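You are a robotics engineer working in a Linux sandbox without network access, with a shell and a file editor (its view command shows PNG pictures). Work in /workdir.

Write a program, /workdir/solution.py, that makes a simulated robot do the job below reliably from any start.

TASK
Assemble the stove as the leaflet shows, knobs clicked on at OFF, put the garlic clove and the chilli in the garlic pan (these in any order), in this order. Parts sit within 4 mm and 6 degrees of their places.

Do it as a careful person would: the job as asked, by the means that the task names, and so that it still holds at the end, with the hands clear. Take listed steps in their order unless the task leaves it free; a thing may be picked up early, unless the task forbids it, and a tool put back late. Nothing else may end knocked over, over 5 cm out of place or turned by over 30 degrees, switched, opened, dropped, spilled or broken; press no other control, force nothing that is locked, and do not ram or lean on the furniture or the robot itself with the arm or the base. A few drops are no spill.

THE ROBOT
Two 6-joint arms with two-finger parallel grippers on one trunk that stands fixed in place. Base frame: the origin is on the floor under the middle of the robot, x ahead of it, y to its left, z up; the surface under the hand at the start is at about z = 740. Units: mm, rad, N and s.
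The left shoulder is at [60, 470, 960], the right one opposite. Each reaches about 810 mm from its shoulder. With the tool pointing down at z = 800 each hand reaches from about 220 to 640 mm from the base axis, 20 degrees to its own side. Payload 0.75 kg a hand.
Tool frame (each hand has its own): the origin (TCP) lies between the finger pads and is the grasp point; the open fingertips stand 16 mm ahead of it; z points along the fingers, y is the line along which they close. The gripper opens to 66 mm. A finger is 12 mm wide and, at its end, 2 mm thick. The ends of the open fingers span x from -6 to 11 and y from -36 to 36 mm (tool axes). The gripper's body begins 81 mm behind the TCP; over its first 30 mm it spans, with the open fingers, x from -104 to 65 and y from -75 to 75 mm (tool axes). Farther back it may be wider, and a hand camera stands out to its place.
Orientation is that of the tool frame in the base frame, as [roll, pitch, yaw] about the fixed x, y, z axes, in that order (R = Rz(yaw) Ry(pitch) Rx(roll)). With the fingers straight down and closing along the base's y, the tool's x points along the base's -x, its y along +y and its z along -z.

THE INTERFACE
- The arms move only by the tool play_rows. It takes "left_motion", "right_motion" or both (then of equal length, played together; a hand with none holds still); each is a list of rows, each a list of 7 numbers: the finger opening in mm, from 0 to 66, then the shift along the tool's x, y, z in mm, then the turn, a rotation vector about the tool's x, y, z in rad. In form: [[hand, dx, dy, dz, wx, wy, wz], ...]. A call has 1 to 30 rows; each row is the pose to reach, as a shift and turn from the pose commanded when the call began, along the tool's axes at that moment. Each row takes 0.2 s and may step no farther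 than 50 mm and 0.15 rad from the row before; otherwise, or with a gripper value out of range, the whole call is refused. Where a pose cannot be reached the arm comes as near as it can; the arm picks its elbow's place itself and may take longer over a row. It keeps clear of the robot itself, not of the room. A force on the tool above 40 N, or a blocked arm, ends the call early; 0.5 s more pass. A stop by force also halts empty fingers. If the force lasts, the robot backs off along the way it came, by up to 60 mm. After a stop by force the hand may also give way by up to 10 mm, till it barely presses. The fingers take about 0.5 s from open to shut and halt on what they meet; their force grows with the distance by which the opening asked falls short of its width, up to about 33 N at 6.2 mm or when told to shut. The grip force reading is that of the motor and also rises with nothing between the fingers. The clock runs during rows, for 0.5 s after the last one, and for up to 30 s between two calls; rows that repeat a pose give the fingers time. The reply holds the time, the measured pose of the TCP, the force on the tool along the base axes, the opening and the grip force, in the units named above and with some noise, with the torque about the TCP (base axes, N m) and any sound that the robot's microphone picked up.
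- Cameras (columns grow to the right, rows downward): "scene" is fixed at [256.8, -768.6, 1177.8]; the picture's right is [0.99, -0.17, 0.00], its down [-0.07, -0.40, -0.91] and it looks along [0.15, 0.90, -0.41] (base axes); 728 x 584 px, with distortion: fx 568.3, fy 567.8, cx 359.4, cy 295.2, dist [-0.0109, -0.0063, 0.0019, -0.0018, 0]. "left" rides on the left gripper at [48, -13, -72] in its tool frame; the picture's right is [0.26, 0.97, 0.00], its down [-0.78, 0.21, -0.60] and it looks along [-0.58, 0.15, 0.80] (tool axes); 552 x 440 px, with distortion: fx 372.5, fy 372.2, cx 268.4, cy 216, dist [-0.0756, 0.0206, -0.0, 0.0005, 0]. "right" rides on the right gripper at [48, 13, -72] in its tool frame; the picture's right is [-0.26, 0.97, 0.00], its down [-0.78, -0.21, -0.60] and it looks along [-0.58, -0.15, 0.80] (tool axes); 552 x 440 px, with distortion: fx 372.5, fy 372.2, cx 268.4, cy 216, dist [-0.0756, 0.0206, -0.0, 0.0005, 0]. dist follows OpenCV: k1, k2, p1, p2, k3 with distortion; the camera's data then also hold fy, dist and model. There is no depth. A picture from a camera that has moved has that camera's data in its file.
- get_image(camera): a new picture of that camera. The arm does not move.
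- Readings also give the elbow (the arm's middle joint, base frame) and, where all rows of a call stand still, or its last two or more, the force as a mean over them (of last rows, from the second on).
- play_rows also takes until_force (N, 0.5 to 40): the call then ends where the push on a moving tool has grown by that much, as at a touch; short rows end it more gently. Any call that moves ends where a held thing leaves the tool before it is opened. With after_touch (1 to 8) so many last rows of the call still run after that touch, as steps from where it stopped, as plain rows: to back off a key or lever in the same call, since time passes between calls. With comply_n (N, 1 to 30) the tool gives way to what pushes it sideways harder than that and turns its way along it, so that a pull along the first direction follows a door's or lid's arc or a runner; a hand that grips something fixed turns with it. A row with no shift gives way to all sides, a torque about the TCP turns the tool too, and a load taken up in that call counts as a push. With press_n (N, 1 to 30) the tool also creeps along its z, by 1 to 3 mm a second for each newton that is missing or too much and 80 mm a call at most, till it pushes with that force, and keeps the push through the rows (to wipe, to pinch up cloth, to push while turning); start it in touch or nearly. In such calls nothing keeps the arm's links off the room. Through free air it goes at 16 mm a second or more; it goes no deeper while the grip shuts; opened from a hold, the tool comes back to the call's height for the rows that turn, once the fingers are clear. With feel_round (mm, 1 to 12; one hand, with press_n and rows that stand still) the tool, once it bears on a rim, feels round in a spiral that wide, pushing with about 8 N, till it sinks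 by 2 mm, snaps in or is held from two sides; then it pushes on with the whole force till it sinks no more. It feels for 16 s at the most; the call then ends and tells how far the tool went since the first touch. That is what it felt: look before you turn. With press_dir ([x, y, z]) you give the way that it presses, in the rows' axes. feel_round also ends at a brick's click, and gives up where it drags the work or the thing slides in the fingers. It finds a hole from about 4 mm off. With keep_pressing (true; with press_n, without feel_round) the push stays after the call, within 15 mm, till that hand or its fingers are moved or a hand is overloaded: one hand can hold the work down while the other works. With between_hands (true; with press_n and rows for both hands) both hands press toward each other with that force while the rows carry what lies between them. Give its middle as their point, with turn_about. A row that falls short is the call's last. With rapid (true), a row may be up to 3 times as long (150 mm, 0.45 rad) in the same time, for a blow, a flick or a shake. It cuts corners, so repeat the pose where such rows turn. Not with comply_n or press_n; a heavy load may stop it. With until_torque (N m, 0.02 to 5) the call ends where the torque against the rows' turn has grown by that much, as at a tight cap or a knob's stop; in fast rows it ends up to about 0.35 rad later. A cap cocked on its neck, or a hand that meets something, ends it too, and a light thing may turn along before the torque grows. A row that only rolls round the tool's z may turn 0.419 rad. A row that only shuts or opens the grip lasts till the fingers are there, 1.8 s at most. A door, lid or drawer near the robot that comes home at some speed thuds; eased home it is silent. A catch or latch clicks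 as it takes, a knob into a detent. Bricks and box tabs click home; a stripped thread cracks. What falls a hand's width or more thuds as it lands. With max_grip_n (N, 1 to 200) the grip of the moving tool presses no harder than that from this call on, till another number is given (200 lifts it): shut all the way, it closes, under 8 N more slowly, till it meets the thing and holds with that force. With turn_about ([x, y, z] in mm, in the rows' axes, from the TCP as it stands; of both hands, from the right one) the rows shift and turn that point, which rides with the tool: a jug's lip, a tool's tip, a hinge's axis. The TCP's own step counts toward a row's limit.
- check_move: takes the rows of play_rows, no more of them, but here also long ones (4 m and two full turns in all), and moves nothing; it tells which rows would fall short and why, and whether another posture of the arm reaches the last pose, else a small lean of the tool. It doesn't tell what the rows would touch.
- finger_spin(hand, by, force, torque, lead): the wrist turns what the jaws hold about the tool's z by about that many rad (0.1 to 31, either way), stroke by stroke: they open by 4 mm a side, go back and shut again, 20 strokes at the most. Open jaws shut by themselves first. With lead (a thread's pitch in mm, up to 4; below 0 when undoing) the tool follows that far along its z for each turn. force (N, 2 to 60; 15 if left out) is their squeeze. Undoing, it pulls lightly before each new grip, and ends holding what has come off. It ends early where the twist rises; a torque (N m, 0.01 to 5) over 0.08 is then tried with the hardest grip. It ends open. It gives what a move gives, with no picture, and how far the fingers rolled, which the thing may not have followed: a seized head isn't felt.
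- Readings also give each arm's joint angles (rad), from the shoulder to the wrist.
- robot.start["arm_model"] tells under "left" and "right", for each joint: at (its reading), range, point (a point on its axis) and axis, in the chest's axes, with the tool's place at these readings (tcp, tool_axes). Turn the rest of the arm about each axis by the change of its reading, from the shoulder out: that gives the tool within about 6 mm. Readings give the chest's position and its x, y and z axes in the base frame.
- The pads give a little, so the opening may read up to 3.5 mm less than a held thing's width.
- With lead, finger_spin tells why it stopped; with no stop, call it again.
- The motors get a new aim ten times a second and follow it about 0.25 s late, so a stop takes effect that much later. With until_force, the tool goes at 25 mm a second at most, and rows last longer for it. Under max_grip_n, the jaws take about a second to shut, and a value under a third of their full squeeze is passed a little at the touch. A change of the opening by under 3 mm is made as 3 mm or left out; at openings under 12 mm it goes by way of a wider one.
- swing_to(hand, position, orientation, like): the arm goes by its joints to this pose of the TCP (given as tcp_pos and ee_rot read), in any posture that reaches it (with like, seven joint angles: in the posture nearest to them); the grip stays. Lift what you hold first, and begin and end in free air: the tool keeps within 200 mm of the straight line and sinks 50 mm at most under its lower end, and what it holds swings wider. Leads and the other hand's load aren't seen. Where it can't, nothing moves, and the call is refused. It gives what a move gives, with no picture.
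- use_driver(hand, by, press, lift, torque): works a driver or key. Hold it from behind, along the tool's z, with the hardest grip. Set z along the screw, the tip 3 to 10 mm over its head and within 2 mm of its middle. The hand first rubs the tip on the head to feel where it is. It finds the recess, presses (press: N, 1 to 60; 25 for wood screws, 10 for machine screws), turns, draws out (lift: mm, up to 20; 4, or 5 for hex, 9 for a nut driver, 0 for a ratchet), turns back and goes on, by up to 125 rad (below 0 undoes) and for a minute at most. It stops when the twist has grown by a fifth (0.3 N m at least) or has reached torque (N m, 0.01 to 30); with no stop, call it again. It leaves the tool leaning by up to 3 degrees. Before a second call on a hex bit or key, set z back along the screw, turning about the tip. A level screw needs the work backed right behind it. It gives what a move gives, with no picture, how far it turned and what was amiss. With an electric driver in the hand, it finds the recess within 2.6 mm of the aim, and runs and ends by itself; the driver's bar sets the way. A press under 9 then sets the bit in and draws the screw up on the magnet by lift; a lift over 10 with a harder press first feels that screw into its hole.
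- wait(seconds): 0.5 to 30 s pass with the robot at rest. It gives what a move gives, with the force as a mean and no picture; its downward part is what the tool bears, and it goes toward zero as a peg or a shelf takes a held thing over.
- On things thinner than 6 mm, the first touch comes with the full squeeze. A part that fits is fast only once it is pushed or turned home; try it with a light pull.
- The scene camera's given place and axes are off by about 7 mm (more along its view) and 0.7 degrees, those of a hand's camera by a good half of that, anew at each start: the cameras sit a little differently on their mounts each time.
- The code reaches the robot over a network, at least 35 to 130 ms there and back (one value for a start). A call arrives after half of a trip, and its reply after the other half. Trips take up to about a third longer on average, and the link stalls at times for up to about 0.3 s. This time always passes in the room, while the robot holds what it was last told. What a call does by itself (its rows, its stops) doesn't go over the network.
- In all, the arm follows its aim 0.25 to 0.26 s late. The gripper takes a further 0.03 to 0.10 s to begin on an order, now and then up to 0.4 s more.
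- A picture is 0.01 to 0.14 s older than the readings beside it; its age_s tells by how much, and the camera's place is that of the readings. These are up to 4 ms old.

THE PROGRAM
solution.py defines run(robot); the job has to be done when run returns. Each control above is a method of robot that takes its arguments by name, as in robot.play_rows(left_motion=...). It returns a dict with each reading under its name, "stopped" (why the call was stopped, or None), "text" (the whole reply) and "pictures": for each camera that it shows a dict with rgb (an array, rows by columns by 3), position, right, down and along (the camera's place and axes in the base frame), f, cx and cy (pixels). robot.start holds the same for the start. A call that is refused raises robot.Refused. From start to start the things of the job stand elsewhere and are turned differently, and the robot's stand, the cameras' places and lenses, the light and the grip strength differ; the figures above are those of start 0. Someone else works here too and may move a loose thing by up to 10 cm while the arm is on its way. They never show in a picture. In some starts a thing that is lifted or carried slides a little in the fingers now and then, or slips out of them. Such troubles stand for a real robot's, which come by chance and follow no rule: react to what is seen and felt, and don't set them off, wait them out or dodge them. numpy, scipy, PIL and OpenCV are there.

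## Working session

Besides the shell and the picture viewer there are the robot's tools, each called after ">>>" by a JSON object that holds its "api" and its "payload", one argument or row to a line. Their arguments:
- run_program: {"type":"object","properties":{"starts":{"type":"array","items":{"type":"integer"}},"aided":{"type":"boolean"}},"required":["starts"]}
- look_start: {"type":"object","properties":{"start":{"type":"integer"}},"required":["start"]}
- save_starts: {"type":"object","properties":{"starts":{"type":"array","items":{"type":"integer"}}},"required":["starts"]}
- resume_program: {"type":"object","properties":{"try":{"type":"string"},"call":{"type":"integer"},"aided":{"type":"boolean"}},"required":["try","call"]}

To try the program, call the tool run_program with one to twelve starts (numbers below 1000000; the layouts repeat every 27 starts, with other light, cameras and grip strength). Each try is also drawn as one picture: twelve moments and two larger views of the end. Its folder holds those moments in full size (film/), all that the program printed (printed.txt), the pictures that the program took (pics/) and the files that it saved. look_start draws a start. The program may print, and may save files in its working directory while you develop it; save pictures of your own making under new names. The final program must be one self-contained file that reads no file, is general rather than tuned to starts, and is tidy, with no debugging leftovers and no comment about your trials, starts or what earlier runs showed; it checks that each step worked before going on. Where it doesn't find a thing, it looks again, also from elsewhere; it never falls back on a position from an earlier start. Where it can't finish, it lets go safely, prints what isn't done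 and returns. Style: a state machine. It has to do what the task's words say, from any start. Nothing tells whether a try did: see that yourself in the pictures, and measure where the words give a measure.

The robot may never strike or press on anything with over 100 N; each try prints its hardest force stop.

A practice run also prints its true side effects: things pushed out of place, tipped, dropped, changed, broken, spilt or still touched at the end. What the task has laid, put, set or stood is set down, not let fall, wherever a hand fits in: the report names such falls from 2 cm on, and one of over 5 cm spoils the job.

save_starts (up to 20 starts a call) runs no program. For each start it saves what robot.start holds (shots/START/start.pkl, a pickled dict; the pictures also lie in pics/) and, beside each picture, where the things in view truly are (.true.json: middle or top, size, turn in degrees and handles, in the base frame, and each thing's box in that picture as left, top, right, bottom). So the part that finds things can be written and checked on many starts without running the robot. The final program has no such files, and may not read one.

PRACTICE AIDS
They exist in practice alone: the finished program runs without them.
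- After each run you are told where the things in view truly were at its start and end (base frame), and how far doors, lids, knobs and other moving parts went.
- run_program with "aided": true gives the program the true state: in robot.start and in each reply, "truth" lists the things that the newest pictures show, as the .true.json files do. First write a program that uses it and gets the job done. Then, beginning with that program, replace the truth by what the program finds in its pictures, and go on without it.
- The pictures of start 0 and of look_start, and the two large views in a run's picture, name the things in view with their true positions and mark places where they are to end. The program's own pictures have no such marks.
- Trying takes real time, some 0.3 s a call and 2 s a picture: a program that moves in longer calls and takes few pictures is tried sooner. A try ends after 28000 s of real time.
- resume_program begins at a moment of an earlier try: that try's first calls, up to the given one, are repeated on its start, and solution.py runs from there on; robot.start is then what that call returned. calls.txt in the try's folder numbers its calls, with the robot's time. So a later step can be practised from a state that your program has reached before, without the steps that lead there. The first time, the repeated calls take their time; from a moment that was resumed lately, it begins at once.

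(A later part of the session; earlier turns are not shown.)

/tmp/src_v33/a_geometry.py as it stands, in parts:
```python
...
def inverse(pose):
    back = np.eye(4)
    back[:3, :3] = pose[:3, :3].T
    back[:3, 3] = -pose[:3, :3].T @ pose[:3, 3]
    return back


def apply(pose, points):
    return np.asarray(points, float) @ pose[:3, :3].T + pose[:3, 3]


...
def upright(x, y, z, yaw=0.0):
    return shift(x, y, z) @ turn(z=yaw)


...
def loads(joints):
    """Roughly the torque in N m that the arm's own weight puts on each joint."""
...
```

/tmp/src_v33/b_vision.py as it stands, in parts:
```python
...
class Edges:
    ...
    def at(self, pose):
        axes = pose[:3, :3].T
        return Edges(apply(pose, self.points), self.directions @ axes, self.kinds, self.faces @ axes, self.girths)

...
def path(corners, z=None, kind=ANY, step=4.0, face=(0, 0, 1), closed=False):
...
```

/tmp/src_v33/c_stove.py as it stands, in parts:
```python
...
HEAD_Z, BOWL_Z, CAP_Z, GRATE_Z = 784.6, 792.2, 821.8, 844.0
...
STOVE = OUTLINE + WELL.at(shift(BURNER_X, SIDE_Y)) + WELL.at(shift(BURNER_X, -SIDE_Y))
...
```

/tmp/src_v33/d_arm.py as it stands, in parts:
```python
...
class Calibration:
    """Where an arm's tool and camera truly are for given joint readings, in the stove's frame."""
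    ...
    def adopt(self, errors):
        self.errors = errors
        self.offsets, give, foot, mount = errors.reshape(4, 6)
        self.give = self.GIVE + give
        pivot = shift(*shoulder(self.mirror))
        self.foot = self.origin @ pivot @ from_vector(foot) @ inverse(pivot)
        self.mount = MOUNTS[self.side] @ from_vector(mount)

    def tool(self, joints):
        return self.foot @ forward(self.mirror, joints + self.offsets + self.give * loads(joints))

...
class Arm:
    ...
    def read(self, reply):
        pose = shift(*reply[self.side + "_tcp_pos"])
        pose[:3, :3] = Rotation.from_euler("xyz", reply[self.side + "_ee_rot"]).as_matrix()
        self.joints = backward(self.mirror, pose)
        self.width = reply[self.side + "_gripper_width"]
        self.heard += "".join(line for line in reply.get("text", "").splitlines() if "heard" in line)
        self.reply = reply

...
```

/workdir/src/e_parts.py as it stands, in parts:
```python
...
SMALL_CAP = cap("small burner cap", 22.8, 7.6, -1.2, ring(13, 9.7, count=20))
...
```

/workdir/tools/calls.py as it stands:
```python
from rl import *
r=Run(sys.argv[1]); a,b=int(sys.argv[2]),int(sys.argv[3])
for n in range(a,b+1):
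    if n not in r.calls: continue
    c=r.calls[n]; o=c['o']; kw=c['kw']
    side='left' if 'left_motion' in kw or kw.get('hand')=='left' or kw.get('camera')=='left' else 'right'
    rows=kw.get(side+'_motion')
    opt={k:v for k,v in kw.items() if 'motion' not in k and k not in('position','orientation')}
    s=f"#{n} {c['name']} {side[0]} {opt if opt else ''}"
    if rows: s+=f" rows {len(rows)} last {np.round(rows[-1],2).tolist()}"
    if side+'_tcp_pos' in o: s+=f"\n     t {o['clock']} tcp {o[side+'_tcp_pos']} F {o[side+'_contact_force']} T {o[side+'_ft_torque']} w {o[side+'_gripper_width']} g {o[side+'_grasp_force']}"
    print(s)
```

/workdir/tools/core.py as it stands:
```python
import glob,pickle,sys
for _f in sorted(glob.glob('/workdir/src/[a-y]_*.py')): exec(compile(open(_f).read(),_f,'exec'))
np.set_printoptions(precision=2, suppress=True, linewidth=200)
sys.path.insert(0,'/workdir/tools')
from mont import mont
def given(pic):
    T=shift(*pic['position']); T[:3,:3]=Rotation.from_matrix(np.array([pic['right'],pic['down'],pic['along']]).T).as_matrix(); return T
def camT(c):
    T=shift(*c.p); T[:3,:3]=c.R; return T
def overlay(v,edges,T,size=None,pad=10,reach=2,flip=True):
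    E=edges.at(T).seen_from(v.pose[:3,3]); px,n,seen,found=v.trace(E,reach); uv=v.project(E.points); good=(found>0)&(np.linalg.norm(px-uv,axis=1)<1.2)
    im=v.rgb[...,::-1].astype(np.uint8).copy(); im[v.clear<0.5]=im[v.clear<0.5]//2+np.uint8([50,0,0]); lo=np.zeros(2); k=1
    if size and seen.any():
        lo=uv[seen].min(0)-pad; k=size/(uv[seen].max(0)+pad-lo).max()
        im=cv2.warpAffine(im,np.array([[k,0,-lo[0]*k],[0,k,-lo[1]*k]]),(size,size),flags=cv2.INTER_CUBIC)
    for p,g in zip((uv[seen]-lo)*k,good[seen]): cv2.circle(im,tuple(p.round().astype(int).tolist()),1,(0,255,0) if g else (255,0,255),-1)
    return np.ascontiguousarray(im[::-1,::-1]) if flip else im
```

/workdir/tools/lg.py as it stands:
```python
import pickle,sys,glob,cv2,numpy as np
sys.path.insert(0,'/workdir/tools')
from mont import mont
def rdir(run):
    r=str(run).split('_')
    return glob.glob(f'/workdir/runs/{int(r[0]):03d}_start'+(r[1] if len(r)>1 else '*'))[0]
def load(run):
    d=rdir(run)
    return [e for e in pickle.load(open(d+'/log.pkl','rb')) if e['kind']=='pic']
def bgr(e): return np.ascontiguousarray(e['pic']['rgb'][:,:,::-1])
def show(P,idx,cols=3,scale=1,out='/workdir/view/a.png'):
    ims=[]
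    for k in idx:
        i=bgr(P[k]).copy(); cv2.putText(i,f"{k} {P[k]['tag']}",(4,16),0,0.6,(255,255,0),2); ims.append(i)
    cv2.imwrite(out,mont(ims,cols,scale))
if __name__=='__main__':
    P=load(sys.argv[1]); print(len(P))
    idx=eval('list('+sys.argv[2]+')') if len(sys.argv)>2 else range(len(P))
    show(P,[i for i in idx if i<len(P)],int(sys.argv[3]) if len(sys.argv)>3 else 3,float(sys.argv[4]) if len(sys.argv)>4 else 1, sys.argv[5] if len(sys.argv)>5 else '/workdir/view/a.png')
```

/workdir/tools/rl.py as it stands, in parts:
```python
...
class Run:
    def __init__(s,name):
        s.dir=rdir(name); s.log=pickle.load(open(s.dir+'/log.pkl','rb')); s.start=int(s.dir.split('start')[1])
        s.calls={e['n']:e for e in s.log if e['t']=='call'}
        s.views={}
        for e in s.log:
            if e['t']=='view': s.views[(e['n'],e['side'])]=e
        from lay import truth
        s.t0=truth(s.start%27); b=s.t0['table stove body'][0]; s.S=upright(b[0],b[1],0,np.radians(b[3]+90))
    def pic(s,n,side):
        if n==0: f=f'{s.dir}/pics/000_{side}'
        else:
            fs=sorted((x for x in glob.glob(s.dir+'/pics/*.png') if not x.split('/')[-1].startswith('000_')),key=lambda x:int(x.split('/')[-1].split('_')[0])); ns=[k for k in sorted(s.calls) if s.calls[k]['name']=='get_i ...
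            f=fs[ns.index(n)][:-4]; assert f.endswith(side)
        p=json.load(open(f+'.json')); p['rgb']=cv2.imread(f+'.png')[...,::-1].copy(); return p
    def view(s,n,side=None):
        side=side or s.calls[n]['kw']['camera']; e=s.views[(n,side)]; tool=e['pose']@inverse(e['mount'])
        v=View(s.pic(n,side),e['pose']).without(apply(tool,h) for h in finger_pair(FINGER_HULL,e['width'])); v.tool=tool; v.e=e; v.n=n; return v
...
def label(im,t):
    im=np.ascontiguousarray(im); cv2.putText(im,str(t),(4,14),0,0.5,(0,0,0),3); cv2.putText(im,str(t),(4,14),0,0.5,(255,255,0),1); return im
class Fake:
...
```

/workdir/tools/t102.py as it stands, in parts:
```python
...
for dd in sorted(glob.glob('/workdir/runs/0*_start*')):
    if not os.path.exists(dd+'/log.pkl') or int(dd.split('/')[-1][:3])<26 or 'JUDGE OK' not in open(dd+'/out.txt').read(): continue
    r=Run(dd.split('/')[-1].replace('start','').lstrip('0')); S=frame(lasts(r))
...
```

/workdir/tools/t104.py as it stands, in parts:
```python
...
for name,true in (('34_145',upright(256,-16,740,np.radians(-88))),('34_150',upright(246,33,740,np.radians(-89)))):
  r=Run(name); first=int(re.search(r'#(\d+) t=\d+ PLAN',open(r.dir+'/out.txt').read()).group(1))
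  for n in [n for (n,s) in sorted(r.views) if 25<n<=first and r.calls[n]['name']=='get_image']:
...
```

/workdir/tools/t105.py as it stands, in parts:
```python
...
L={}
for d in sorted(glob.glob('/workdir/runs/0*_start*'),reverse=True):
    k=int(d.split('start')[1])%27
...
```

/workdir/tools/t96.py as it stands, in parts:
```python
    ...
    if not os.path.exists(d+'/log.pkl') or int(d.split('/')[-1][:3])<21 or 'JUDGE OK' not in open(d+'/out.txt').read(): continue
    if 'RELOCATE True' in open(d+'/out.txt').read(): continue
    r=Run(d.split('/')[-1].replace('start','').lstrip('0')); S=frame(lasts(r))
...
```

View /workdir/view/t107.png

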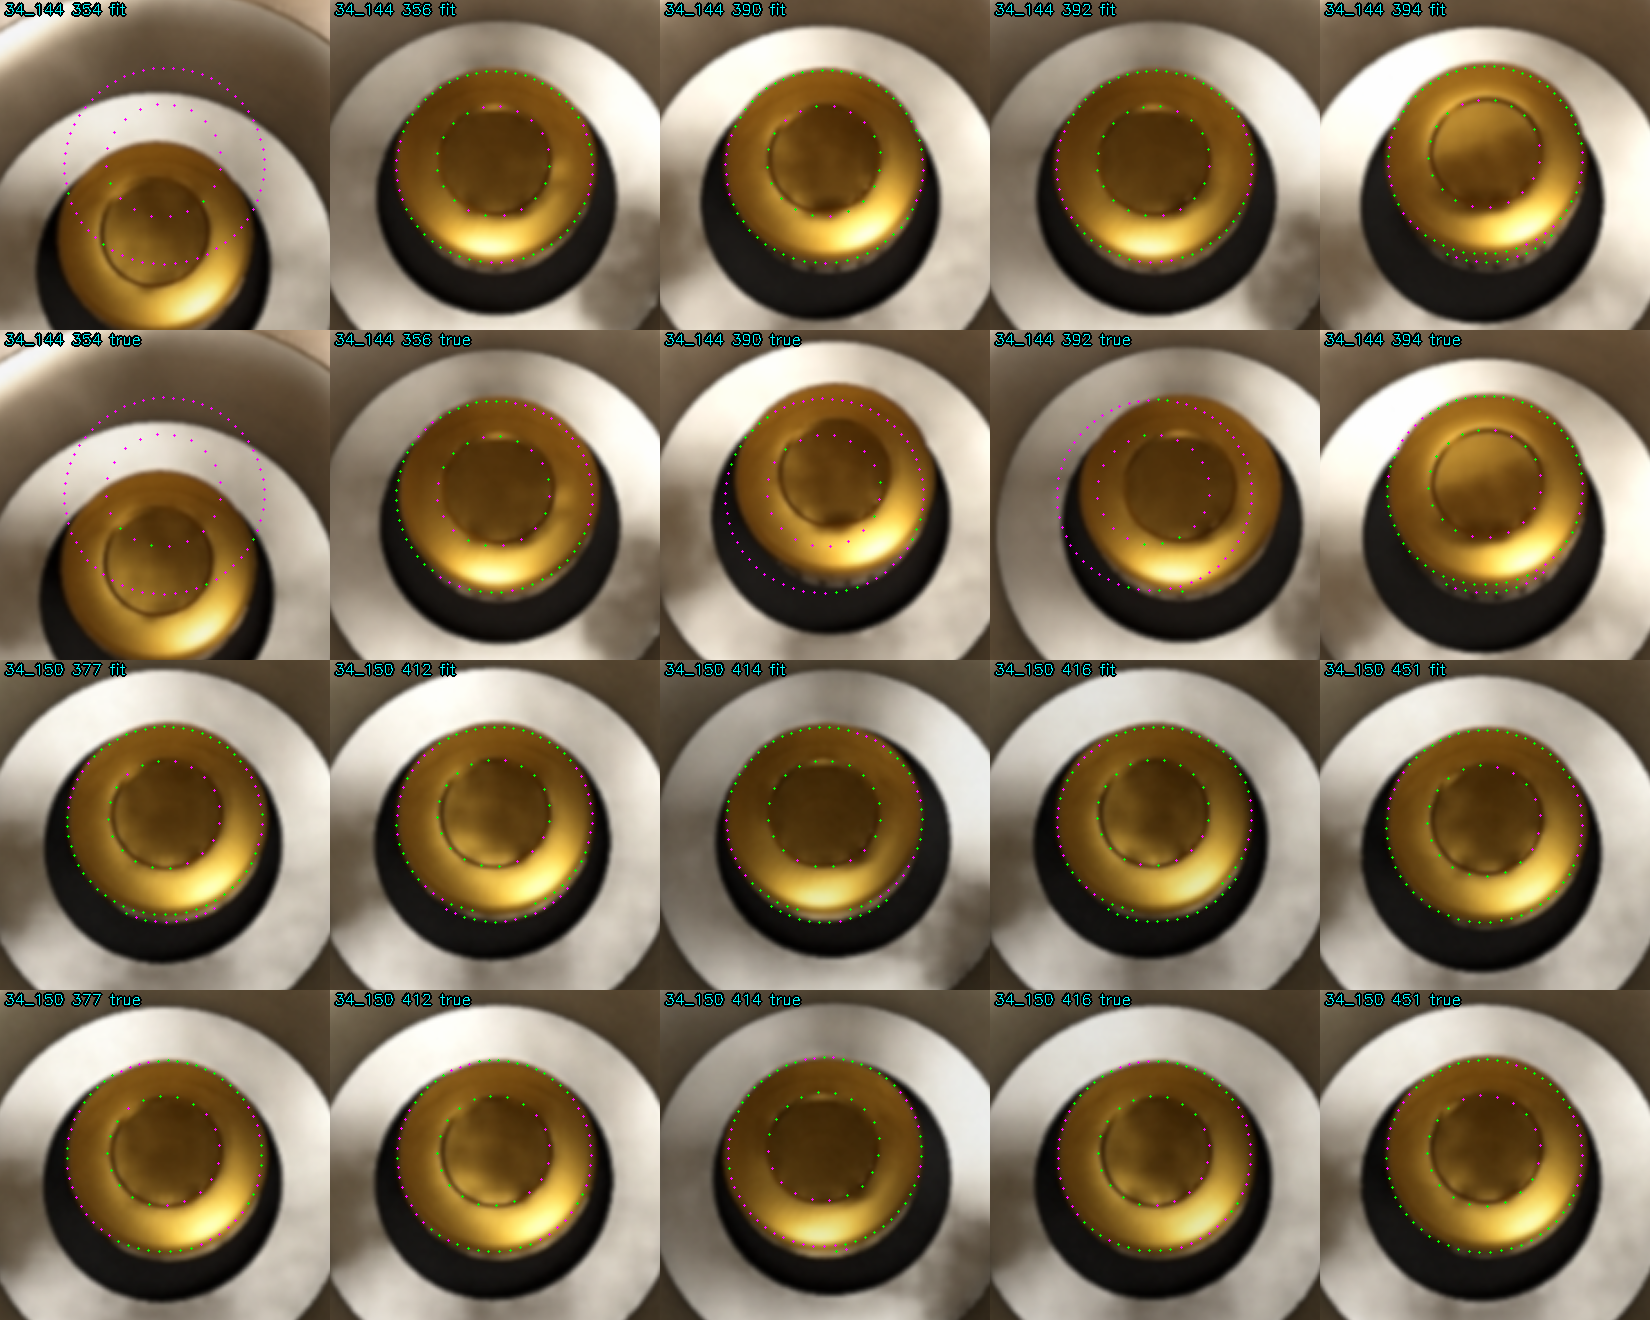

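```bash
cd /workdir && cat src/d_arm.py; sed -n 60,146p src/a_geometry.py; cd tools; python calls.py 34_144 350 356 | cut -c1-330
```

```text
# ---------------------------------------------------------------- one arm: its calibration, moves and camera

class Calibration:
    """Where an arm's tool and camera truly are for given joint readings, in the stove's frame."""

    SPREAD = np.r_[0.01, 0.03, 0.03, 0.06, 0.06, 0.06,            # offsets of the joints
                   1e-6, 0.001, 0.001, 0.005, 0.005, 1e-6,        # their give under load
                   30, 30, 4, 0.004, 0.004, 0.1,                  # the arm's foot
                   3.5, 2.5, 4, 0.005, 0.005, 0.005]              # the camera's mount
    GIVE = np.r_[0, 0.0003, 0, -0.005, -0.005, 0]
    JITTER = np.r_[0.3, 0.3, 0.3, 0.002, 0.002, 0.002]
    FINGER_JITTER = np.r_[0.7, 0.3, 0.3, 0.0007, 0.0007, 0.0007]

    def __init__(self, side):
        self.side, self.mirror = side, 1 if side == "right" else -1
        self.origin = np.eye(4)
        self.finger_match = None
        self.adopt(np.zeros(len(self.SPREAD)))

    def start_from(self, origin):
        self.origin = origin
        self.adopt(self.errors)

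    def adopt(self, errors):
        self.errors = errors
        self.offsets, give, foot, mount = errors.reshape(4, 6)
        self.give = self.GIVE + give
        pivot = shift(*shoulder(self.mirror))
        self.foot = self.origin @ pivot @ from_vector(foot) @ inverse(pivot)
        self.mount = MOUNTS[self.side] @ from_vector(mount)

    def tool(self, joints):
        return self.foot @ forward(self.mirror, joints + self.offsets + self.give * loads(joints))

    def joints(self, tool):
        true = backward(self.mirror, inverse(self.foot) @ tool)
        return true - self.offsets - self.give * loads(true - self.offsets)

    def solve(self, sightings):
        """Fits all errors to the fingers as seen and to (joints, match) pairs that locate the camera."""
        def weight(match, floor):
            spread = np.linalg.inv(match.information / 4 + 1e-6 * np.eye(6)) + np.diag(floor ** 2)
            return np.linalg.cholesky(np.linalg.inv(spread)).T

        weights = [weight(match, self.JITTER) for _, match in sightings]
        finger_weight = weight(self.finger_match, self.FINGER_JITTER)

        def misses(scaled):
            self.adopt(scaled * self.SPREAD)
            rows = [scaled, finger_weight @ to_vector(inverse(self.finger_match.pose) @ self.mount)]
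            for (joints, match), weights_here in zip(sightings, weights):
                miss = weights_here @ to_vector(inverse(match.pose) @ self.tool(joints) @ self.mount)
                rows.append(miss / (1 + miss @ miss / 25) ** 0.4)
            return np.concatenate(rows)

        self.adopt(least_squares(misses, self.errors / self.SPREAD, method="lm").x * self.SPREAD)


class Arm:
    """Moves the tool through true poses, allowing for the sag and the friction of the joints."""

    SAG = np.array([0, 2.3, 3.0, 0, 10, 0]) * 1e-3

    def __init__(self, robot, side):
        self.robot, self.side = robot, side
        self.calibration = Calibration(side)
        self.mirror = self.calibration.mirror
        self.drift = np.eye(4)
        self.extra_sag, self.empty_sag = np.zeros(6), np.zeros(6)
        self.friction = np.array([4, 11, 10, 3, 3, 4]) * 1e-3
        self.opening, self.heard = OPEN, ""
        self.read(robot.start)
        self.command, self.in_step = self.joints - self.sag(self.joints), False

    def read(self, reply):
        pose = shift(*reply[self.side + "_tcp_pos"])
        pose[:3, :3] = Rotation.from_euler("xyz", reply[self.side + "_ee_rot"]).as_matrix()
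        self.joints = backward(self.mirror, pose)
        self.width = reply[self.side + "_gripper_width"]
        self.heard += "".join(line for line in reply.get("text", "").splitlines() if "heard" in line)
        self.reply = reply

    @property
    def pose(self):
        return self.drift @ self.calibration.tool(self.joints)

    @property
    def shoulder(self):
        return apply(self.calibration.foot, shoulder(self.mirror))

    def joints_for(self, pose):
        return self.calibration.joints(inverse(self.drift) @ pose)

    def joints_near(self, pose, joints):
        """The posture within the limits that comes nearest to the pose on the way from these joint angles."""
        return np.clip(joints + wrap(self.joints_for(pose) - joints), JOINT_LOW - 0.03, JOINT_HIGH + 0.03)

    def reaches(self, pose):
        return within_limits(self.joints_for(pose))

    def sag(self, joints):
        return self.SAG * loads(joints) + self.extra_sag

    def play(self, commands, **options):
        """Plays joint commands as rows; tells whether all of them were played."""
        steps, last = [], self.command
        for command in commands:
            step = to_vector(inverse(forward(self.mirror, last)) @ forward(self.mirror, command))
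            count = int(max(np.linalg.norm(step[:3]) / 42, np.linalg.norm(step[3:]) / 0.13)) + 1
            steps += list(np.linspace(last, command, count + 1)[1:])
            last = command
        for first in range(0, len(steps), 30):
            chunk = steps[first:first + 30]
            origin = inverse(forward(self.mirror, self.command))
            rows = [[self.opening] + to_vector(origin @ forward(self.mirror, step)).tolist() for step in chunk]
            self.read(self.robot.play_rows(**{self.side + "_motion": rows}, **options))
            self.command = chunk[-1]
            cut_short = self.reply["stopped"] or "out of reach" in self.reply["text"]
            if cut_short or "press_n" in options:
                self.command, self.in_step = self.joints - self.sag(self.joints), False
                return not cut_short
        return True

    def synchronise(self):
        """Makes the commanded pose known again, by a swing to where the arm already is."""
        if not self.in_step:
            command = self.joints - self.sag(self.joints)
            pose = forward(self.mirror, command)
            try:
                self.read(self.robot.swing_to(hand=self.side, position=pose[:3, 3].tolist(),
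                                              orientation=Rotation.from_matrix(pose[:3, :3]).as_euler("xyz").tolist()))
            except self.robot.Refused:
                return
            self.command, self.in_step = command, not self.reply["stopped"]

    def follow(self, poses, free=True, **options):
        """One row for each pose; in free air the sag and friction that show at the end are learnt."""
        resting, ways, commands = self.joints, np.zeros(6), []
        for pose in poses:
            joints = self.joints_near(pose, resting)
            moving = np.abs(joints - resting) > 0.0015
            ways, resting = np.where(moving, np.sign(joints - resting), ways), np.where(moving, joints, resting)
            commands.append(resting - self.sag(resting) + ways * self.friction)
        done = self.play(commands + commands[-1:], **options)
        if done and free:
            miss = self.pose[:3, 3] - poses[-1][:3, 3]
            force = self.calibration.foot[:3, :3] @ self.reply[self.side + "_contact_force"]
            if np.linalg.norm(miss) > 6 and force @ unit(miss) > 9:
                return False
            surprise = np.clip(self.joints - resting, -0.02, 0.02) * np.abs(ways) * self.in_step
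            self.extra_sag += 0.4 * surprise
            self.friction = np.clip(self.friction - 0.12 * surprise * ways, 0.001, 0.02)
        return done

    def line(self, start, end, step=30.0):
        change = to_vector(inverse(start) @ end)
        count = int(max(np.linalg.norm(change[:3]) / step, np.linalg.norm(change[3:]) / (step * 0.004))) + 1
        return [blend(start, end, (k + 1) / count) for k in range(count)]

    def move(self, pose, step=30.0, free=True, **options):
        return self.follow(self.line(self.pose, pose, step), free, **options)

    def settle(self, pose, tolerance=0.8, point=(0, 0, TIPS_Z), tries=5):
        """Moves till this point of the tool lies within the tolerance of where the pose has it."""
        for _ in range(tries):
            if np.linalg.norm(apply(self.pose, point) - apply(pose, point)) < tolerance:
                break
            if not self.move(pose, 15.0):
                return False
        return True

    def grip(self, opening, force=200.0):
        """Opens or shuts the fingers with the arm at rest."""
        if self.opening > 0:
            self.empty_sag = self.extra_sag.copy()
        self.opening, self.extra_sag = float(opening), self.empty_sag.copy()
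        return self.play([self.joints - self.sag(self.joints)] * 4, max_grip_n=force)

    def picture(self):
        """A new picture, with the joint readings that belong to it."""
        picture = self.robot.get_image(camera=self.side)["pictures"][self.side]
        tool = given_pose(picture) @ inverse(self.given_mount)
        self.joints = backward(self.mirror, tool)
        return picture

    @property
    def given_mount(self):
        start = self.robot.start
        tool = shift(*start[self.side + "_tcp_pos"])
        tool[:3, :3] = Rotation.from_euler("xyz", start[self.side + "_ee_rot"]).as_matrix()
        return inverse(tool) @ given_pose(start["pictures"][self.side])

    def view(self, picture, joints):
        tool = self.drift @ self.calibration.tool(joints)
        return View(picture, tool @ self.calibration.mount).without(
            apply(tool, hull) for hull in finger_pair(FINGER_HULL, self.width))


def given_pose(picture):
    pose = shift(*picture["position"])
    axes = np.array([picture["right"], picture["down"], picture["along"]]).T
    pose[:3, :3] = Rotation.from_matrix(axes).as_matrix()
    return pose

def heading(pose):
    return np.arctan2(pose[1, 0], pose[0, 0])


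def lean(pose):
    """Angle between a thing's own z axis and the vertical."""
    return np.arccos(np.clip(pose[2, 2], -1, 1))


def rocked(point, way, angle):
    """A turn about a level line through the point, by which what lies along this way sinks."""
    return shift(*point) @ turn(*angle * np.cross([0, 0, 1], way)) @ shift(*-point)


def upright(x, y, z, yaw=0.0):
    return shift(x, y, z) @ turn(z=yaw)


def headings(yaws):
    return [turn(z=yaw) for yaw in yaws]


def box_points(xs, ys, zs):
    return np.array(list(itertools.product(xs, ys, zs)), float)


def wrap(angle, period=2 * np.pi):
    return (angle + period / 2) % period - period / 2


def unit(vectors):
    return vectors / (np.linalg.norm(vectors, axis=-1, keepdims=True) + 1e-9)


UP = np.array([0.0, 0.0, 1.0])
DOWN = np.diag([-1.0, 1.0, -1.0, 1.0])


# ---------------------------------------------------------------- arm kinematics

UPPER_ARM = np.array([60.0, 0.0, 300.0])
FOREARM = 300.0
HAND = 199.8
FLANGE = turn(y=np.pi / 2)
JOINT_LOW = np.array([-2.9, -1.7, 0.40, -2.2, 0.25, -2.95])
JOINT_HIGH = np.array([2.9, 1.15, 2.72, 2.2, 2.08, 2.95])


def shoulder(mirror):
    return np.array([60.0, -470.0 * mirror, 960.0])


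def forward(mirror, joints):
    """Tool pose at these joint angles; mirror is 1 for the right arm and -1 for the left."""
    return (shift(*shoulder(mirror)) @ turn(z=mirror * joints[0]) @ turn(y=joints[1]) @ shift(*UPPER_ARM)
            @ turn(y=joints[2] - np.pi / 2) @ shift(FOREARM) @ turn(x=mirror * joints[3])
            @ turn(y=joints[4]) @ turn(x=mirror * joints[5]) @ shift(HAND) @ FLANGE)


def backward(mirror, pose):
    """Joint angles for a tool pose with the elbow up; the arm is stretched if the pose is too far."""
    wrist = pose[:3, 3] - HAND * pose[:3, 2] - shoulder(mirror)
    bearing = np.arctan2(wrist[1], wrist[0])
    upper = np.linalg.norm(UPPER_ARM)
    crank = np.arctan2(UPPER_ARM[0], UPPER_ARM[2])
    bend = np.arccos(np.clip((wrist @ wrist - upper ** 2 - FOREARM ** 2) / (2 * upper * FOREARM), -1, 1))
    rise = (np.arctan2(wrist[2], np.hypot(wrist[0], wrist[1]))
            + np.arctan2(FOREARM * np.sin(bend), upper + FOREARM * np.cos(bend)))
    rest = (turn(z=bearing) @ turn(y=bend - rise)).T[:3, :3] @ pose[:3, :3] @ FLANGE[:3, :3].T
    return np.array([mirror * bearing, np.pi / 2 - rise - crank, bend + crank,
                     mirror * np.arctan2(rest[1, 0], -rest[2, 0]), np.arccos(np.clip(rest[0, 0], -1, 1)),
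                     mirror * np.arctan2(rest[0, 1], rest[0, 2])])


def loads(joints):
    """Roughly the torque in N m that the arm's own weight puts on each joint."""
    _, lift, bend, roll, nod, _ = joints
    slope = lift + bend - np.pi / 2
    elbow = 3.75 * np.cos(slope) + 0.7 * (np.cos(slope) * np.cos(nod) - np.sin(slope) * np.cos(roll) * np.sin(nod))
    return np.array([0, elbow + 1.3 * np.cos(lift) + 6.5 * np.sin(lift), elbow,
                     -0.7 * np.cos(slope) * np.sin(roll) * np.sin(nod),
                     0.7 * (np.cos(slope) * np.cos(roll) * np.cos(nod) - np.sin(slope) * np.sin(nod)), 0])


def within_limits(joints):
    return bool(np.all(joints > JOINT_LOW) and np.all(joints < JOINT_HIGH))
#350 play_rows l  rows 2 last [0.0, 0.68, 0.64, 9.02, -0.0, 0.01, -0.0]
     t 702.5 tcp [493.9, 162.6, 840.4] F [0.2, 0.2, 7.5] T [0.04, 0.06, -0.02] w 45.6 g 7.0
#351 play_rows l {'max_grip_n': 200.0} rows 4 last [59.6, -1.48, -1.34, -9.89, 0.01, -0.02, 0.0]
     t 703.9 tcp [493.1, 163.7, 839.0] F [-1.0, 0.6, 0.3] T [-0.04, -0.03, -0.02] w 59.6 g 0.1
#352 play_rows l  rows 7 last [59.6, 2.49, -2.43, -51.84, 0.0, -0.01, 0.01]
     t 705.9 tcp [492.9, 163.5, 881.2] F [1.4, -0.5, -2.0] T [-0.07, 0.0, -0.05] w 59.6 g 0.0
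#353 play_rows l  rows 9 last [66.0, 16.72, -10.92, -47.04, -0.02, 0.23, 0.19]
     t 708.4 tcp [483.2, 161.9, 933.1] F [8.6, -4.8, -0.4] T [0.04, 0.02, 0.06] w 65.5 g 0.1
#354 get_image l {'camera': 'left'}
#355 play_rows l  rows 11 last [66.0, -5.59, -1.36, -13.69, 0.19, -0.02, -0.88]
     t 711.9 tcp [482.8, 153.9, 942.0] F [0.4, -0.7, -1.8] T [0.0, -0.04, -0.04] w 65.5 g 0.1
#356 get_image l {'camera': 'left'}
```

```bash
cd /workdir/tools && export OMP_NUM_THREADS=1 && cat > t108.py <<'E'
from rl import *
r=Run('34_144'); ims=[]
for n in (354,356,390,392,394,400):
    v=r.view(n); p=r.pic(n,'left'); print(n,p.get('age_s'),v.e['joints'],loads(v.e['joints']))
    ims.append(label(overlay(v,STOVE+SMALL_CAP.edges.at(upright(36,-130,CAP_Z)),np.eye(4),flip=False),n))
cv2.imwrite('/workdir/view/t108.png',np.vstack([np.hstack(ims[k:k+3]) for k in range(0,len(ims),3)]))
E
python t108.py; python calls.py 34_144 387 394 | cut -c1-200
```

```text
354 0.03 [ 0.61  1.    0.4   0.05  2.03 -0.01] [ 0.    9.66  3.5  -0.03 -0.2   0.  ]
356 0.024 [0.57 0.9  0.57 0.2  1.9  0.86] [ 0.    9.46  3.57 -0.13 -0.15  0.  ]
390 0.028 [ 0.61  1.02  0.35  0.05  2.07 -0.02] [ 0.    9.68  3.47 -0.03 -0.2   0.  ]
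392 0.032 [0.57 0.94 0.47 0.21 1.95 0.87] [ 0.    9.58  3.55 -0.13 -0.15  0.  ]
394 0.042 [ 0.61  0.75  0.82  0.05  1.74 -0.01] [ 0.    9.02  3.63 -0.03 -0.12  0.  ]
400 0.024 [ 0.61  0.96  0.45  0.05  2.02 -0.02] [ 0.    9.56  3.51 -0.03 -0.19  0.  ]
#387 play_rows l  rows 11 last [66.0, -15.74, -1.53, -6.0, 0.18, -0.01, -0.89]
     t 761.3 tcp [484.1, 147.3, 946.1] F [0.6, -0.4, 1.0] T [0.01, 0.04, -0.03] w 65.5 g 0.1
#388 get_image l {'camera': 'left'}
#389 play_rows l  rows 11 last [66.0, 0.91, 14.01, 3.84, -0.19, 0.01, 0.89]
     t 765.0 tcp [484.1, 164.0, 938.5] F [4.4, -3.1, -1.0] T [0.02, 0.03, 0.03] w 65.5 g 0.0
#390 get_image l {'camera': 'left'}
#391 play_rows l  rows 11 last [66.0, -9.9, -4.28, -15.79, 0.19, -0.03, -0.88]
     t 768.5 tcp [485.9, 150.3, 943.9] F [-0.5, -0.2, -1.1] T [0.08, -0.01, -0.01] w 65.5 g 0.0
#392 get_image l {'camera': 'left'}
#393 play_rows l  rows 12 last [66.0, 10.24, 15.68, 9.61, -0.14, -0.09, 0.89]
     t 772.3 tcp [475.4, 166.0, 941.0] F [6.5, -4.8, 1.6] T [0.0, 0.05, 0.02] w 65.5 g 0.1
#394 get_image l {'camera': 'left'}
```

View /workdir/view/t108.png

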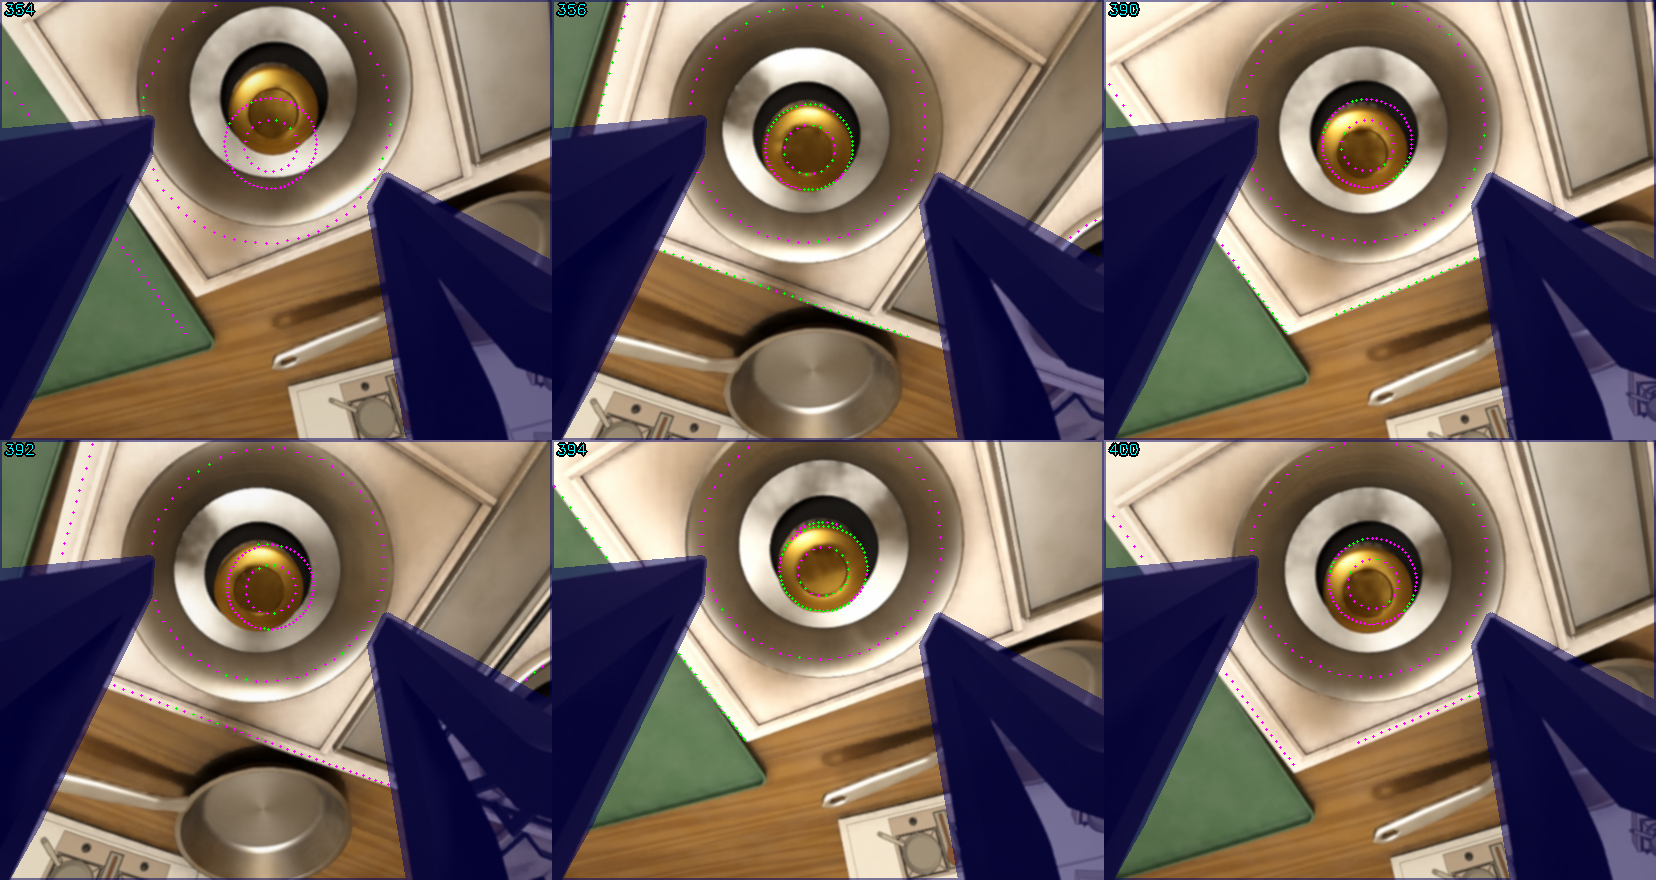

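```bash
cd /workdir/tools && export OMP_NUM_THREADS=1 && cat > t109.py <<'E'
from rl import *
import os
np.set_printoptions(precision=3)
r=Run('34_144')
for n in (352,353,354,355,356,389,390,391,392,393,394):
    o=r.calls[n]['o']; print(n,o.get('clock'),o.get('left_joint angles'),o.get('left_tcp_pos'),o.get('left_ee_rot'), r.views.get((n,'left'),{}).get('joints'))
print([e['left'][1] for e in r.log if e['t']=='cal'])
print(r.start and Fake(144).start['arm_model']['left'])
E
python t109.py
```

```text
352 705.9 [0.595, 0.77, 0.0, 0.983, 0.056, 1.471, 0.129] [492.9, 163.5, 881.2] [-3.097, -0.089, 2.682] None
353 708.4 [0.611, 1.0, 0.0, 0.394, 0.054, 2.033, -0.014] [483.2, 161.9, 933.1] [-3.082, -0.284, 2.49] None
354 None None None None [ 0.612  0.997  0.401  0.054  2.032 -0.012]
355 711.9 [0.569, 0.904, 0.0, 0.552, 0.204, 1.906, 0.859] [482.8, 153.9, 942.0] [3.112, -0.295, -2.894] None
356 None None None None [0.57  0.897 0.565 0.204 1.899 0.859]
389 765.0 [0.607, 1.025, 0.0, 0.332, 0.052, 2.079, -0.019] [484.1, 164.0, 938.5] [-3.082, -0.29, 2.489] None
390 None None None None [ 0.608  1.016  0.346  0.052  2.072 -0.016]
391 768.5 [0.572, 0.953, 0.0, 0.45, 0.209, 1.955, 0.873] [485.9, 150.3, 943.9] [3.112, -0.295, -2.892] None
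392 None None None None [0.571 0.944 0.469 0.209 1.946 0.873]
393 772.3 [0.613, 0.752, 0.0, 0.82, 0.049, 1.738, -0.017] [475.4, 166.0, 941.0] [-3.089, -0.169, 2.503] None
394 None None None None [ 0.614  0.751  0.822  0.048  1.739 -0.015]
[array([  0.001,   0.002,  -0.009,  -0.046,  -0.074,   0.036,  -0.   ,   0.   ,  -0.   ,  -0.001,   0.002,  -0.   , -14.922,  51.502,  -3.179,   0.002,  -0.001,  -0.092,   0.734,  -1.681,  -5.885,
        -0.003,  -0.001,  -0.004])]
{'at': [1.05697, 0.31311, 0.0, 1.13429, 0.0007, 1.7174, 1.05383], 'range': [[-3.05433, 3.05433], [-1.81514, 1.22173], [0.0, 0.0], [0.03491, 3.10669], [-3.05433, 3.05433], [-1.8326, 2.19911], [-3.05433, 3.05433]], 'point': [[60.0, 470.0, -48.0], [60.0, 470.0, 0.0], [60.0, 470.0, 0.0], [133.3, 340.2, 267.1], [230.8, 167.3, 291.7], [279.6, 80.9, 304.0], [278.3, 83.0, 199.2]], 'axis': [[0.0, 0.0, -1.0], [0.8709, 0.4915, 0.0], [0.0, 0.0, 0.0], [0.8709, 0.4915, 0.0], [-0.4878, 0.8643, -0.123], [0.8709, 0.4914, -0.0007], [0.0121, -0.02, 0.9997]], 'slides': [False, False, False, False, False, False, False], 'tcp': [277.3, 84.9, 104.3], 'tool_axes': [[-0.9999, 0.0024, 0.0114], [0.0026, 0.9998, 0.02], [-0.0113, 0.02, -0.9997]]}
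```

```bash
cd /workdir/tools && export OMP_NUM_THREADS=1 && cat > t110.py <<'E'
"""error of the camera's pose (by the stove's edges, wide search) against posture"""
from rl import *
import os
rows=[]
for d in sorted(glob.glob('/workdir/runs/0*_start*')):
    if not os.path.exists(d+'/log.pkl') or int(d.split('/')[-1][:3])<29 or 'JUDGE OK' not in open(d+'/out.txt').read(): continue
    r=Run(d.split('/')[-1].replace('start','').lstrip('0')); c=[e for e in r.log if e['t']=='cal'][0]
    if 'RELOCATE True' in open(d+'/out.txt').read(): continue
    C=Calibration('left'); C.origin=c['left'][0]; C.adopt(c['left'][1])
    T0=[t for n in sorted(r.calls) for t in r.calls[n]['o'].get('truth') or [] if t['name']=='table stove body'][-1]; S=upright(*T0['centre'][:2],0,np.radians(T0['yaw']+90))
    for e in r.log:
        if e['t']=='mark' and e['tag']=='track' and e['pose'][2,3]>780 and e['pose'][1,3]>-160 and ('cap' in e['kind'] or 'head' in e['kind']) and (e['n'],'left') in r.views:
            V=r.views[(e['n'],'left')]; seat=np.array([35,130*np.sign(e['pose'][1,3]),e['pose'][2,3]])
            if np.linalg.norm(e['pose'][:3,3]-seat)>12: continue
            raw=C.tool(V['joints'])@C.mount
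            local=apply(inverse(V['pose']),e['pose'][:3,3])
            p=apply(raw,local); ray=p-raw[:3,3]; seat[2]=CAP_Z if 'cap' in e['kind'] else HEAD_Z; h=9 if 'cap' in e['kind'] else 40
            top=apply(raw,apply(inverse(V['pose']),apply(e['pose'],(0,0,h)))); ray=top-raw[:3,3]; p=top+ray*(seat[2]+h-top[2])/ray[2]
            prev=[k for k in r.calls if k<e['n'] and 'left_joint angles' in r.calls[k]['o']][-2:]
            dj=np.delete(np.subtract(r.calls[prev[1]]['o']['left_joint angles'],r.calls[prev[0]]['o']['left_joint angles']),2)
            rows.append((d[-12:],e['n'],np.r_[(p-seat)[:2],V['joints'],dj,C.offsets]))
pickle.dump(rows,open('/workdir/view/t110.pkl','wb'))
A=np.array([x[2] for x in rows]); err=np.hypot(A[:,0],A[:,1])
print(len(A),np.percentile(err,[50,90,97,100]))
for name,k,bins in (('elbow',4,(0,.5,.65,.8,1,1.3,1.7,3)),('nod',6,(0,1.3,1.5,1.7,1.85,1.95,2.2))):
    for a,b in zip(bins,bins[1:]):
        m=(A[:,k]>=a)&(A[:,k]<b)
        if m.any(): print(name,a,b,m.sum(),np.percentile(err[m],[50,90,100]))
for i in np.argsort(-err)[:25]: print(rows[i][0],rows[i][1],A[i,:2],A[i,2:8],A[i,8:14])
E
python t110.py
```

```text
Traceback (most recent call last):
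  File "/workdir/tools/t110.py", line 7, in <module>
    r=Run(d.split('/')[-1].replace('start','').lstrip('0')); c=[e for e in r.log if e['t']=='cal'][0]
                                                               ~~~~~~~~~~~~~~~~~~~~~~~~~~~~~~~~~~~^^^
IndexError: list index out of range
```

```bash
cd /workdir/tools && export OMP_NUM_THREADS=1 && sed -i "s/c=\[e for e in r.log if e\['t'\]=='cal'\]\[0\]/c=([e for e in r.log if e['t']=='cal']+[None])[0]/; s/    if 'RELOCATE True' in/    if not c or 'RELOCATE True' in/" t110.py && python t110.py
```

```text
248 [0.92 3.57 5.74 7.26]
elbow 0 0.5 19 [5.32 6.61 7.26]
elbow 0.5 0.65 54 [2.46 4.05 4.9 ]
elbow 0.65 0.8 46 [0.67 1.29 2.06]
elbow 0.8 1 28 [0.8  1.32 1.51]
elbow 1 1.3 15 [0.89 1.37 2.04]
elbow 1.3 1.7 81 [0.65 1.36 2.74]
elbow 1.7 3 5 [0.98 1.57 1.88]
nod 1.3 1.5 28 [0.89 1.67 2.74]
nod 1.5 1.7 81 [0.71 1.35 2.62]
nod 1.7 1.85 53 [0.6  1.14 2.06]
nod 1.85 1.95 67 [2.35 4.63 7.26]
nod 1.95 2.2 19 [2.25 6.15 6.96]
034_start144 402 [ 4.66 -5.57] [0.57 0.98 0.43 0.21 1.95 0.87] [-0.04  0.02 -0.02  0.16 -0.06  0.9 ]
034_start144 459 [ 4.38 -5.4 ] [0.57 0.98 0.42 0.21 1.96 0.87] [-0.04  0.02 -0.03  0.16 -0.07  0.89]
034_start144 392 [ 4.02 -5.15] [0.57 0.94 0.47 0.21 1.95 0.87] [-0.04 -0.07  0.12  0.16 -0.12  0.89]
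034_start144 507 [ 4.4 -4.7] [ 0.61  0.95  0.43  0.05  2.02 -0.02] [ 0.04  0.03 -0.06 -0.15  0.1  -0.89]
034_start144 414 [ 3.97 -4.87] [0.57 0.96 0.45 0.21 1.94 0.87] [-0.04  0.01 -0.01  0.16 -0.07  0.89]
034_start144 457 [ 3.98 -4.6 ] [ 0.61  0.96  0.44  0.05  2.03 -0.02] [ 0.03  0.04 -0.05 -0.16  0.1  -0.89]
034_start144 509 [ 3.88 -4.52] [0.57 0.94 0.48 0.21 1.94 0.87] [-0.05 -0.01  0.03  0.16 -0.08  0.89]
034_start144 400 [ 4.01 -4.19] [ 0.61  0.96  0.45  0.05  2.02 -0.02] [ 0.04  0.05 -0.09 -0.16  0.11 -0.9 ]
034_start144 390 [ 3.19 -4.68] [ 0.61  1.02  0.35  0.05  2.07 -0.02] [ 0.03  0.1  -0.17 -0.16  0.16 -0.9 ]
034_start144 412 [ 3.76 -3.76] [ 0.61  0.95  0.45  0.05  2.01 -0.02] [ 0.04  0.01  0.   -0.16  0.06 -0.9 ]
033_start117 492 [ 3.02 -4.16] [0.58 0.95 0.5  0.21 1.9  0.87] [-0.05  0.04 -0.08  0.16 -0.03  0.88]
033_start117 578 [ 2.88 -3.97] [0.58 0.94 0.52 0.21 1.89 0.87] [-0.05  0.04 -0.08  0.16 -0.04  0.89]
033_start117 366 [ 2.74 -3.84] [0.58 0.94 0.51 0.21 1.89 0.87] [-0.04  0.03 -0.07  0.16 -0.04  0.88]
033_start117 399 [ 2.24 -3.98] [0.58 0.93 0.52 0.21 1.89 0.87] [-0.04  0.04 -0.06  0.16 -0.04  0.87]
033_start117 496 [ 2.73 -3.62] [0.58 0.95 0.5  0.21 1.89 0.87] [-0.04  0.02 -0.02  0.15 -0.08  0.88]
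033_start117 250 [ 2.52 -3.57] [0.58 0.94 0.52 0.2  1.89 0.87] [-0.04  0.04 -0.07  0.15 -0.04  0.88]
033_start117 535 [ 2.59 -3.45] [0.58 0.93 0.52 0.2  1.89 0.87] [-0.04  0.04 -0.08  0.15 -0.03  0.88]
033_start117 697 [ 2.36 -3.43] [0.58 0.92 0.48 0.2  1.94 0.87] [-0.04 -0.02  0.03  0.15 -0.09  0.89]
034_start144 463 [ 2.46 -3.25] [0.57 0.91 0.54 0.21 1.9  0.87] [-0.05  0.14 -0.29  0.16  0.16  0.89]
033_start117 617 [ 2.34 -3.22] [0.58 0.93 0.52 0.21 1.88 0.87] [-0.04  0.03 -0.05  0.15 -0.05  0.88]
033_start117 439 [ 2.36 -3.19] [0.58 0.93 0.52 0.21 1.89 0.87] [-0.04  0.04 -0.08  0.15 -0.04  0.88]
034_start144 501 [ 2.31 -3.18] [0.57 0.91 0.53 0.21 1.91 0.86] [-0.04 -0.08  0.12  0.16 -0.12  0.89]
033_start117 663 [ 2.83 -2.5 ] [ 0.62  0.91  0.5   0.05  2.   -0.02] [ 0.02  0.14 -0.46  0.01  0.51 -0.15]
033_start117 291 [ 1.97 -3.04] [0.58 0.93 0.53 0.21 1.88 0.87] [-0.04  0.04 -0.09  0.16 -0.04  0.88]
033_start117 331 [ 2.04 -2.94] [0.58 0.93 0.53 0.21 1.88 0.87] [-0.04  0.03 -0.05  0.15 -0.06  0.88]
```

```bash
cd /workdir/tools && export OMP_NUM_THREADS=1 && cat > t111.py <<'E'
from rl import *
import os,re,collections
G=collections.defaultdict(list); V=collections.defaultdict(list)
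for d in sorted(glob.glob('/workdir/runs/0*_start*')):
    if not os.path.exists(d+'/log.pkl') or int(d.split('/')[-1][:3])<26 or 'JUDGE' not in open(d+'/out.txt').read(): continue
    r=Run(d.split('/')[-1].replace('start','').lstrip('0')); step=None;side=None; first=None
    for l in open(d+'/out.txt'):
        m=re.match(r'#(\d+) t=\d+ PLAN (.*) try \d+ (\w+)',l)
        if m: step,side=m.group(2)[:22],m.group(3); first=first or int(m.group(1))
        m=re.match(r' +#(\d+) (grasp|bring [0-9]:)',l)
        if m and step:
            o=r.calls[int(m.group(1))]['o']; G[(step,side,m.group(2)[:5])].append((o[side+'_joint angles'][3],r.start%27))
    for (n,s),e in r.views.items():
        if first and n<first: V[s].append(e['joints'][2])
for k,v in sorted(G.items()):
    e=np.array([x[0] for x in v])
    if (e<0.7).any(): print(k,len(e),(e<0.7).sum(),(e<0.55).sum(),e.min(),sorted({l for x,l in v if x<0.7}))
for s,v in V.items(): v=np.array(v); print(s,len(v),(v<0.7).mean(),(v<0.55).mean())
E
python t111.py
```

```text
('chilli in the pan', 'right', 'bring') 152 17 1 0.525 [4, 7, 22, 23]
('garlic clove in the pa', 'right', 'bring') 148 49 1 0.543 [0, 4, 7, 8, 9, 10, 15, 18, 22, 23]
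('knob on the large burn', 'left', 'grasp') 45 3 1 0.541 [18]
('knob on the large burn', 'right', 'bring') 132 10 0 0.555 [10, 11, 23]
('knob on the small burn', 'right', 'bring') 121 9 0 0.595 [13, 23]
('large burner cap on it', 'right', 'bring') 120 24 0 0.635 [7, 8, 11, 14, 17, 19, 23]
('large burner head on i', 'left', 'grasp') 40 4 0 0.628 [3, 6, 12]
('pan support over the s', 'left', 'bring') 78 2 0 0.653 [16]
('small burner cap on it', 'left', 'bring') 80 1 0 0.679 [13]
('small burner cap on it', 'left', 'grasp') 42 1 0 0.675 [14]
('small burner cap on it', 'right', 'bring') 62 2 0 0.599 [1]
('small burner head on i', 'right', 'bring') 115 3 0 0.684 [1]
('small burner head on i', 'right', 'grasp') 40 1 0 0.656 [12]
('spoon in its rest', 'right', 'bring') 114 14 0 0.616 [5, 7, 8, 15]
left 1083 0.16251154201292706 0.06832871652816251
right 964 0.24896265560165975 0.09336099585062241
```

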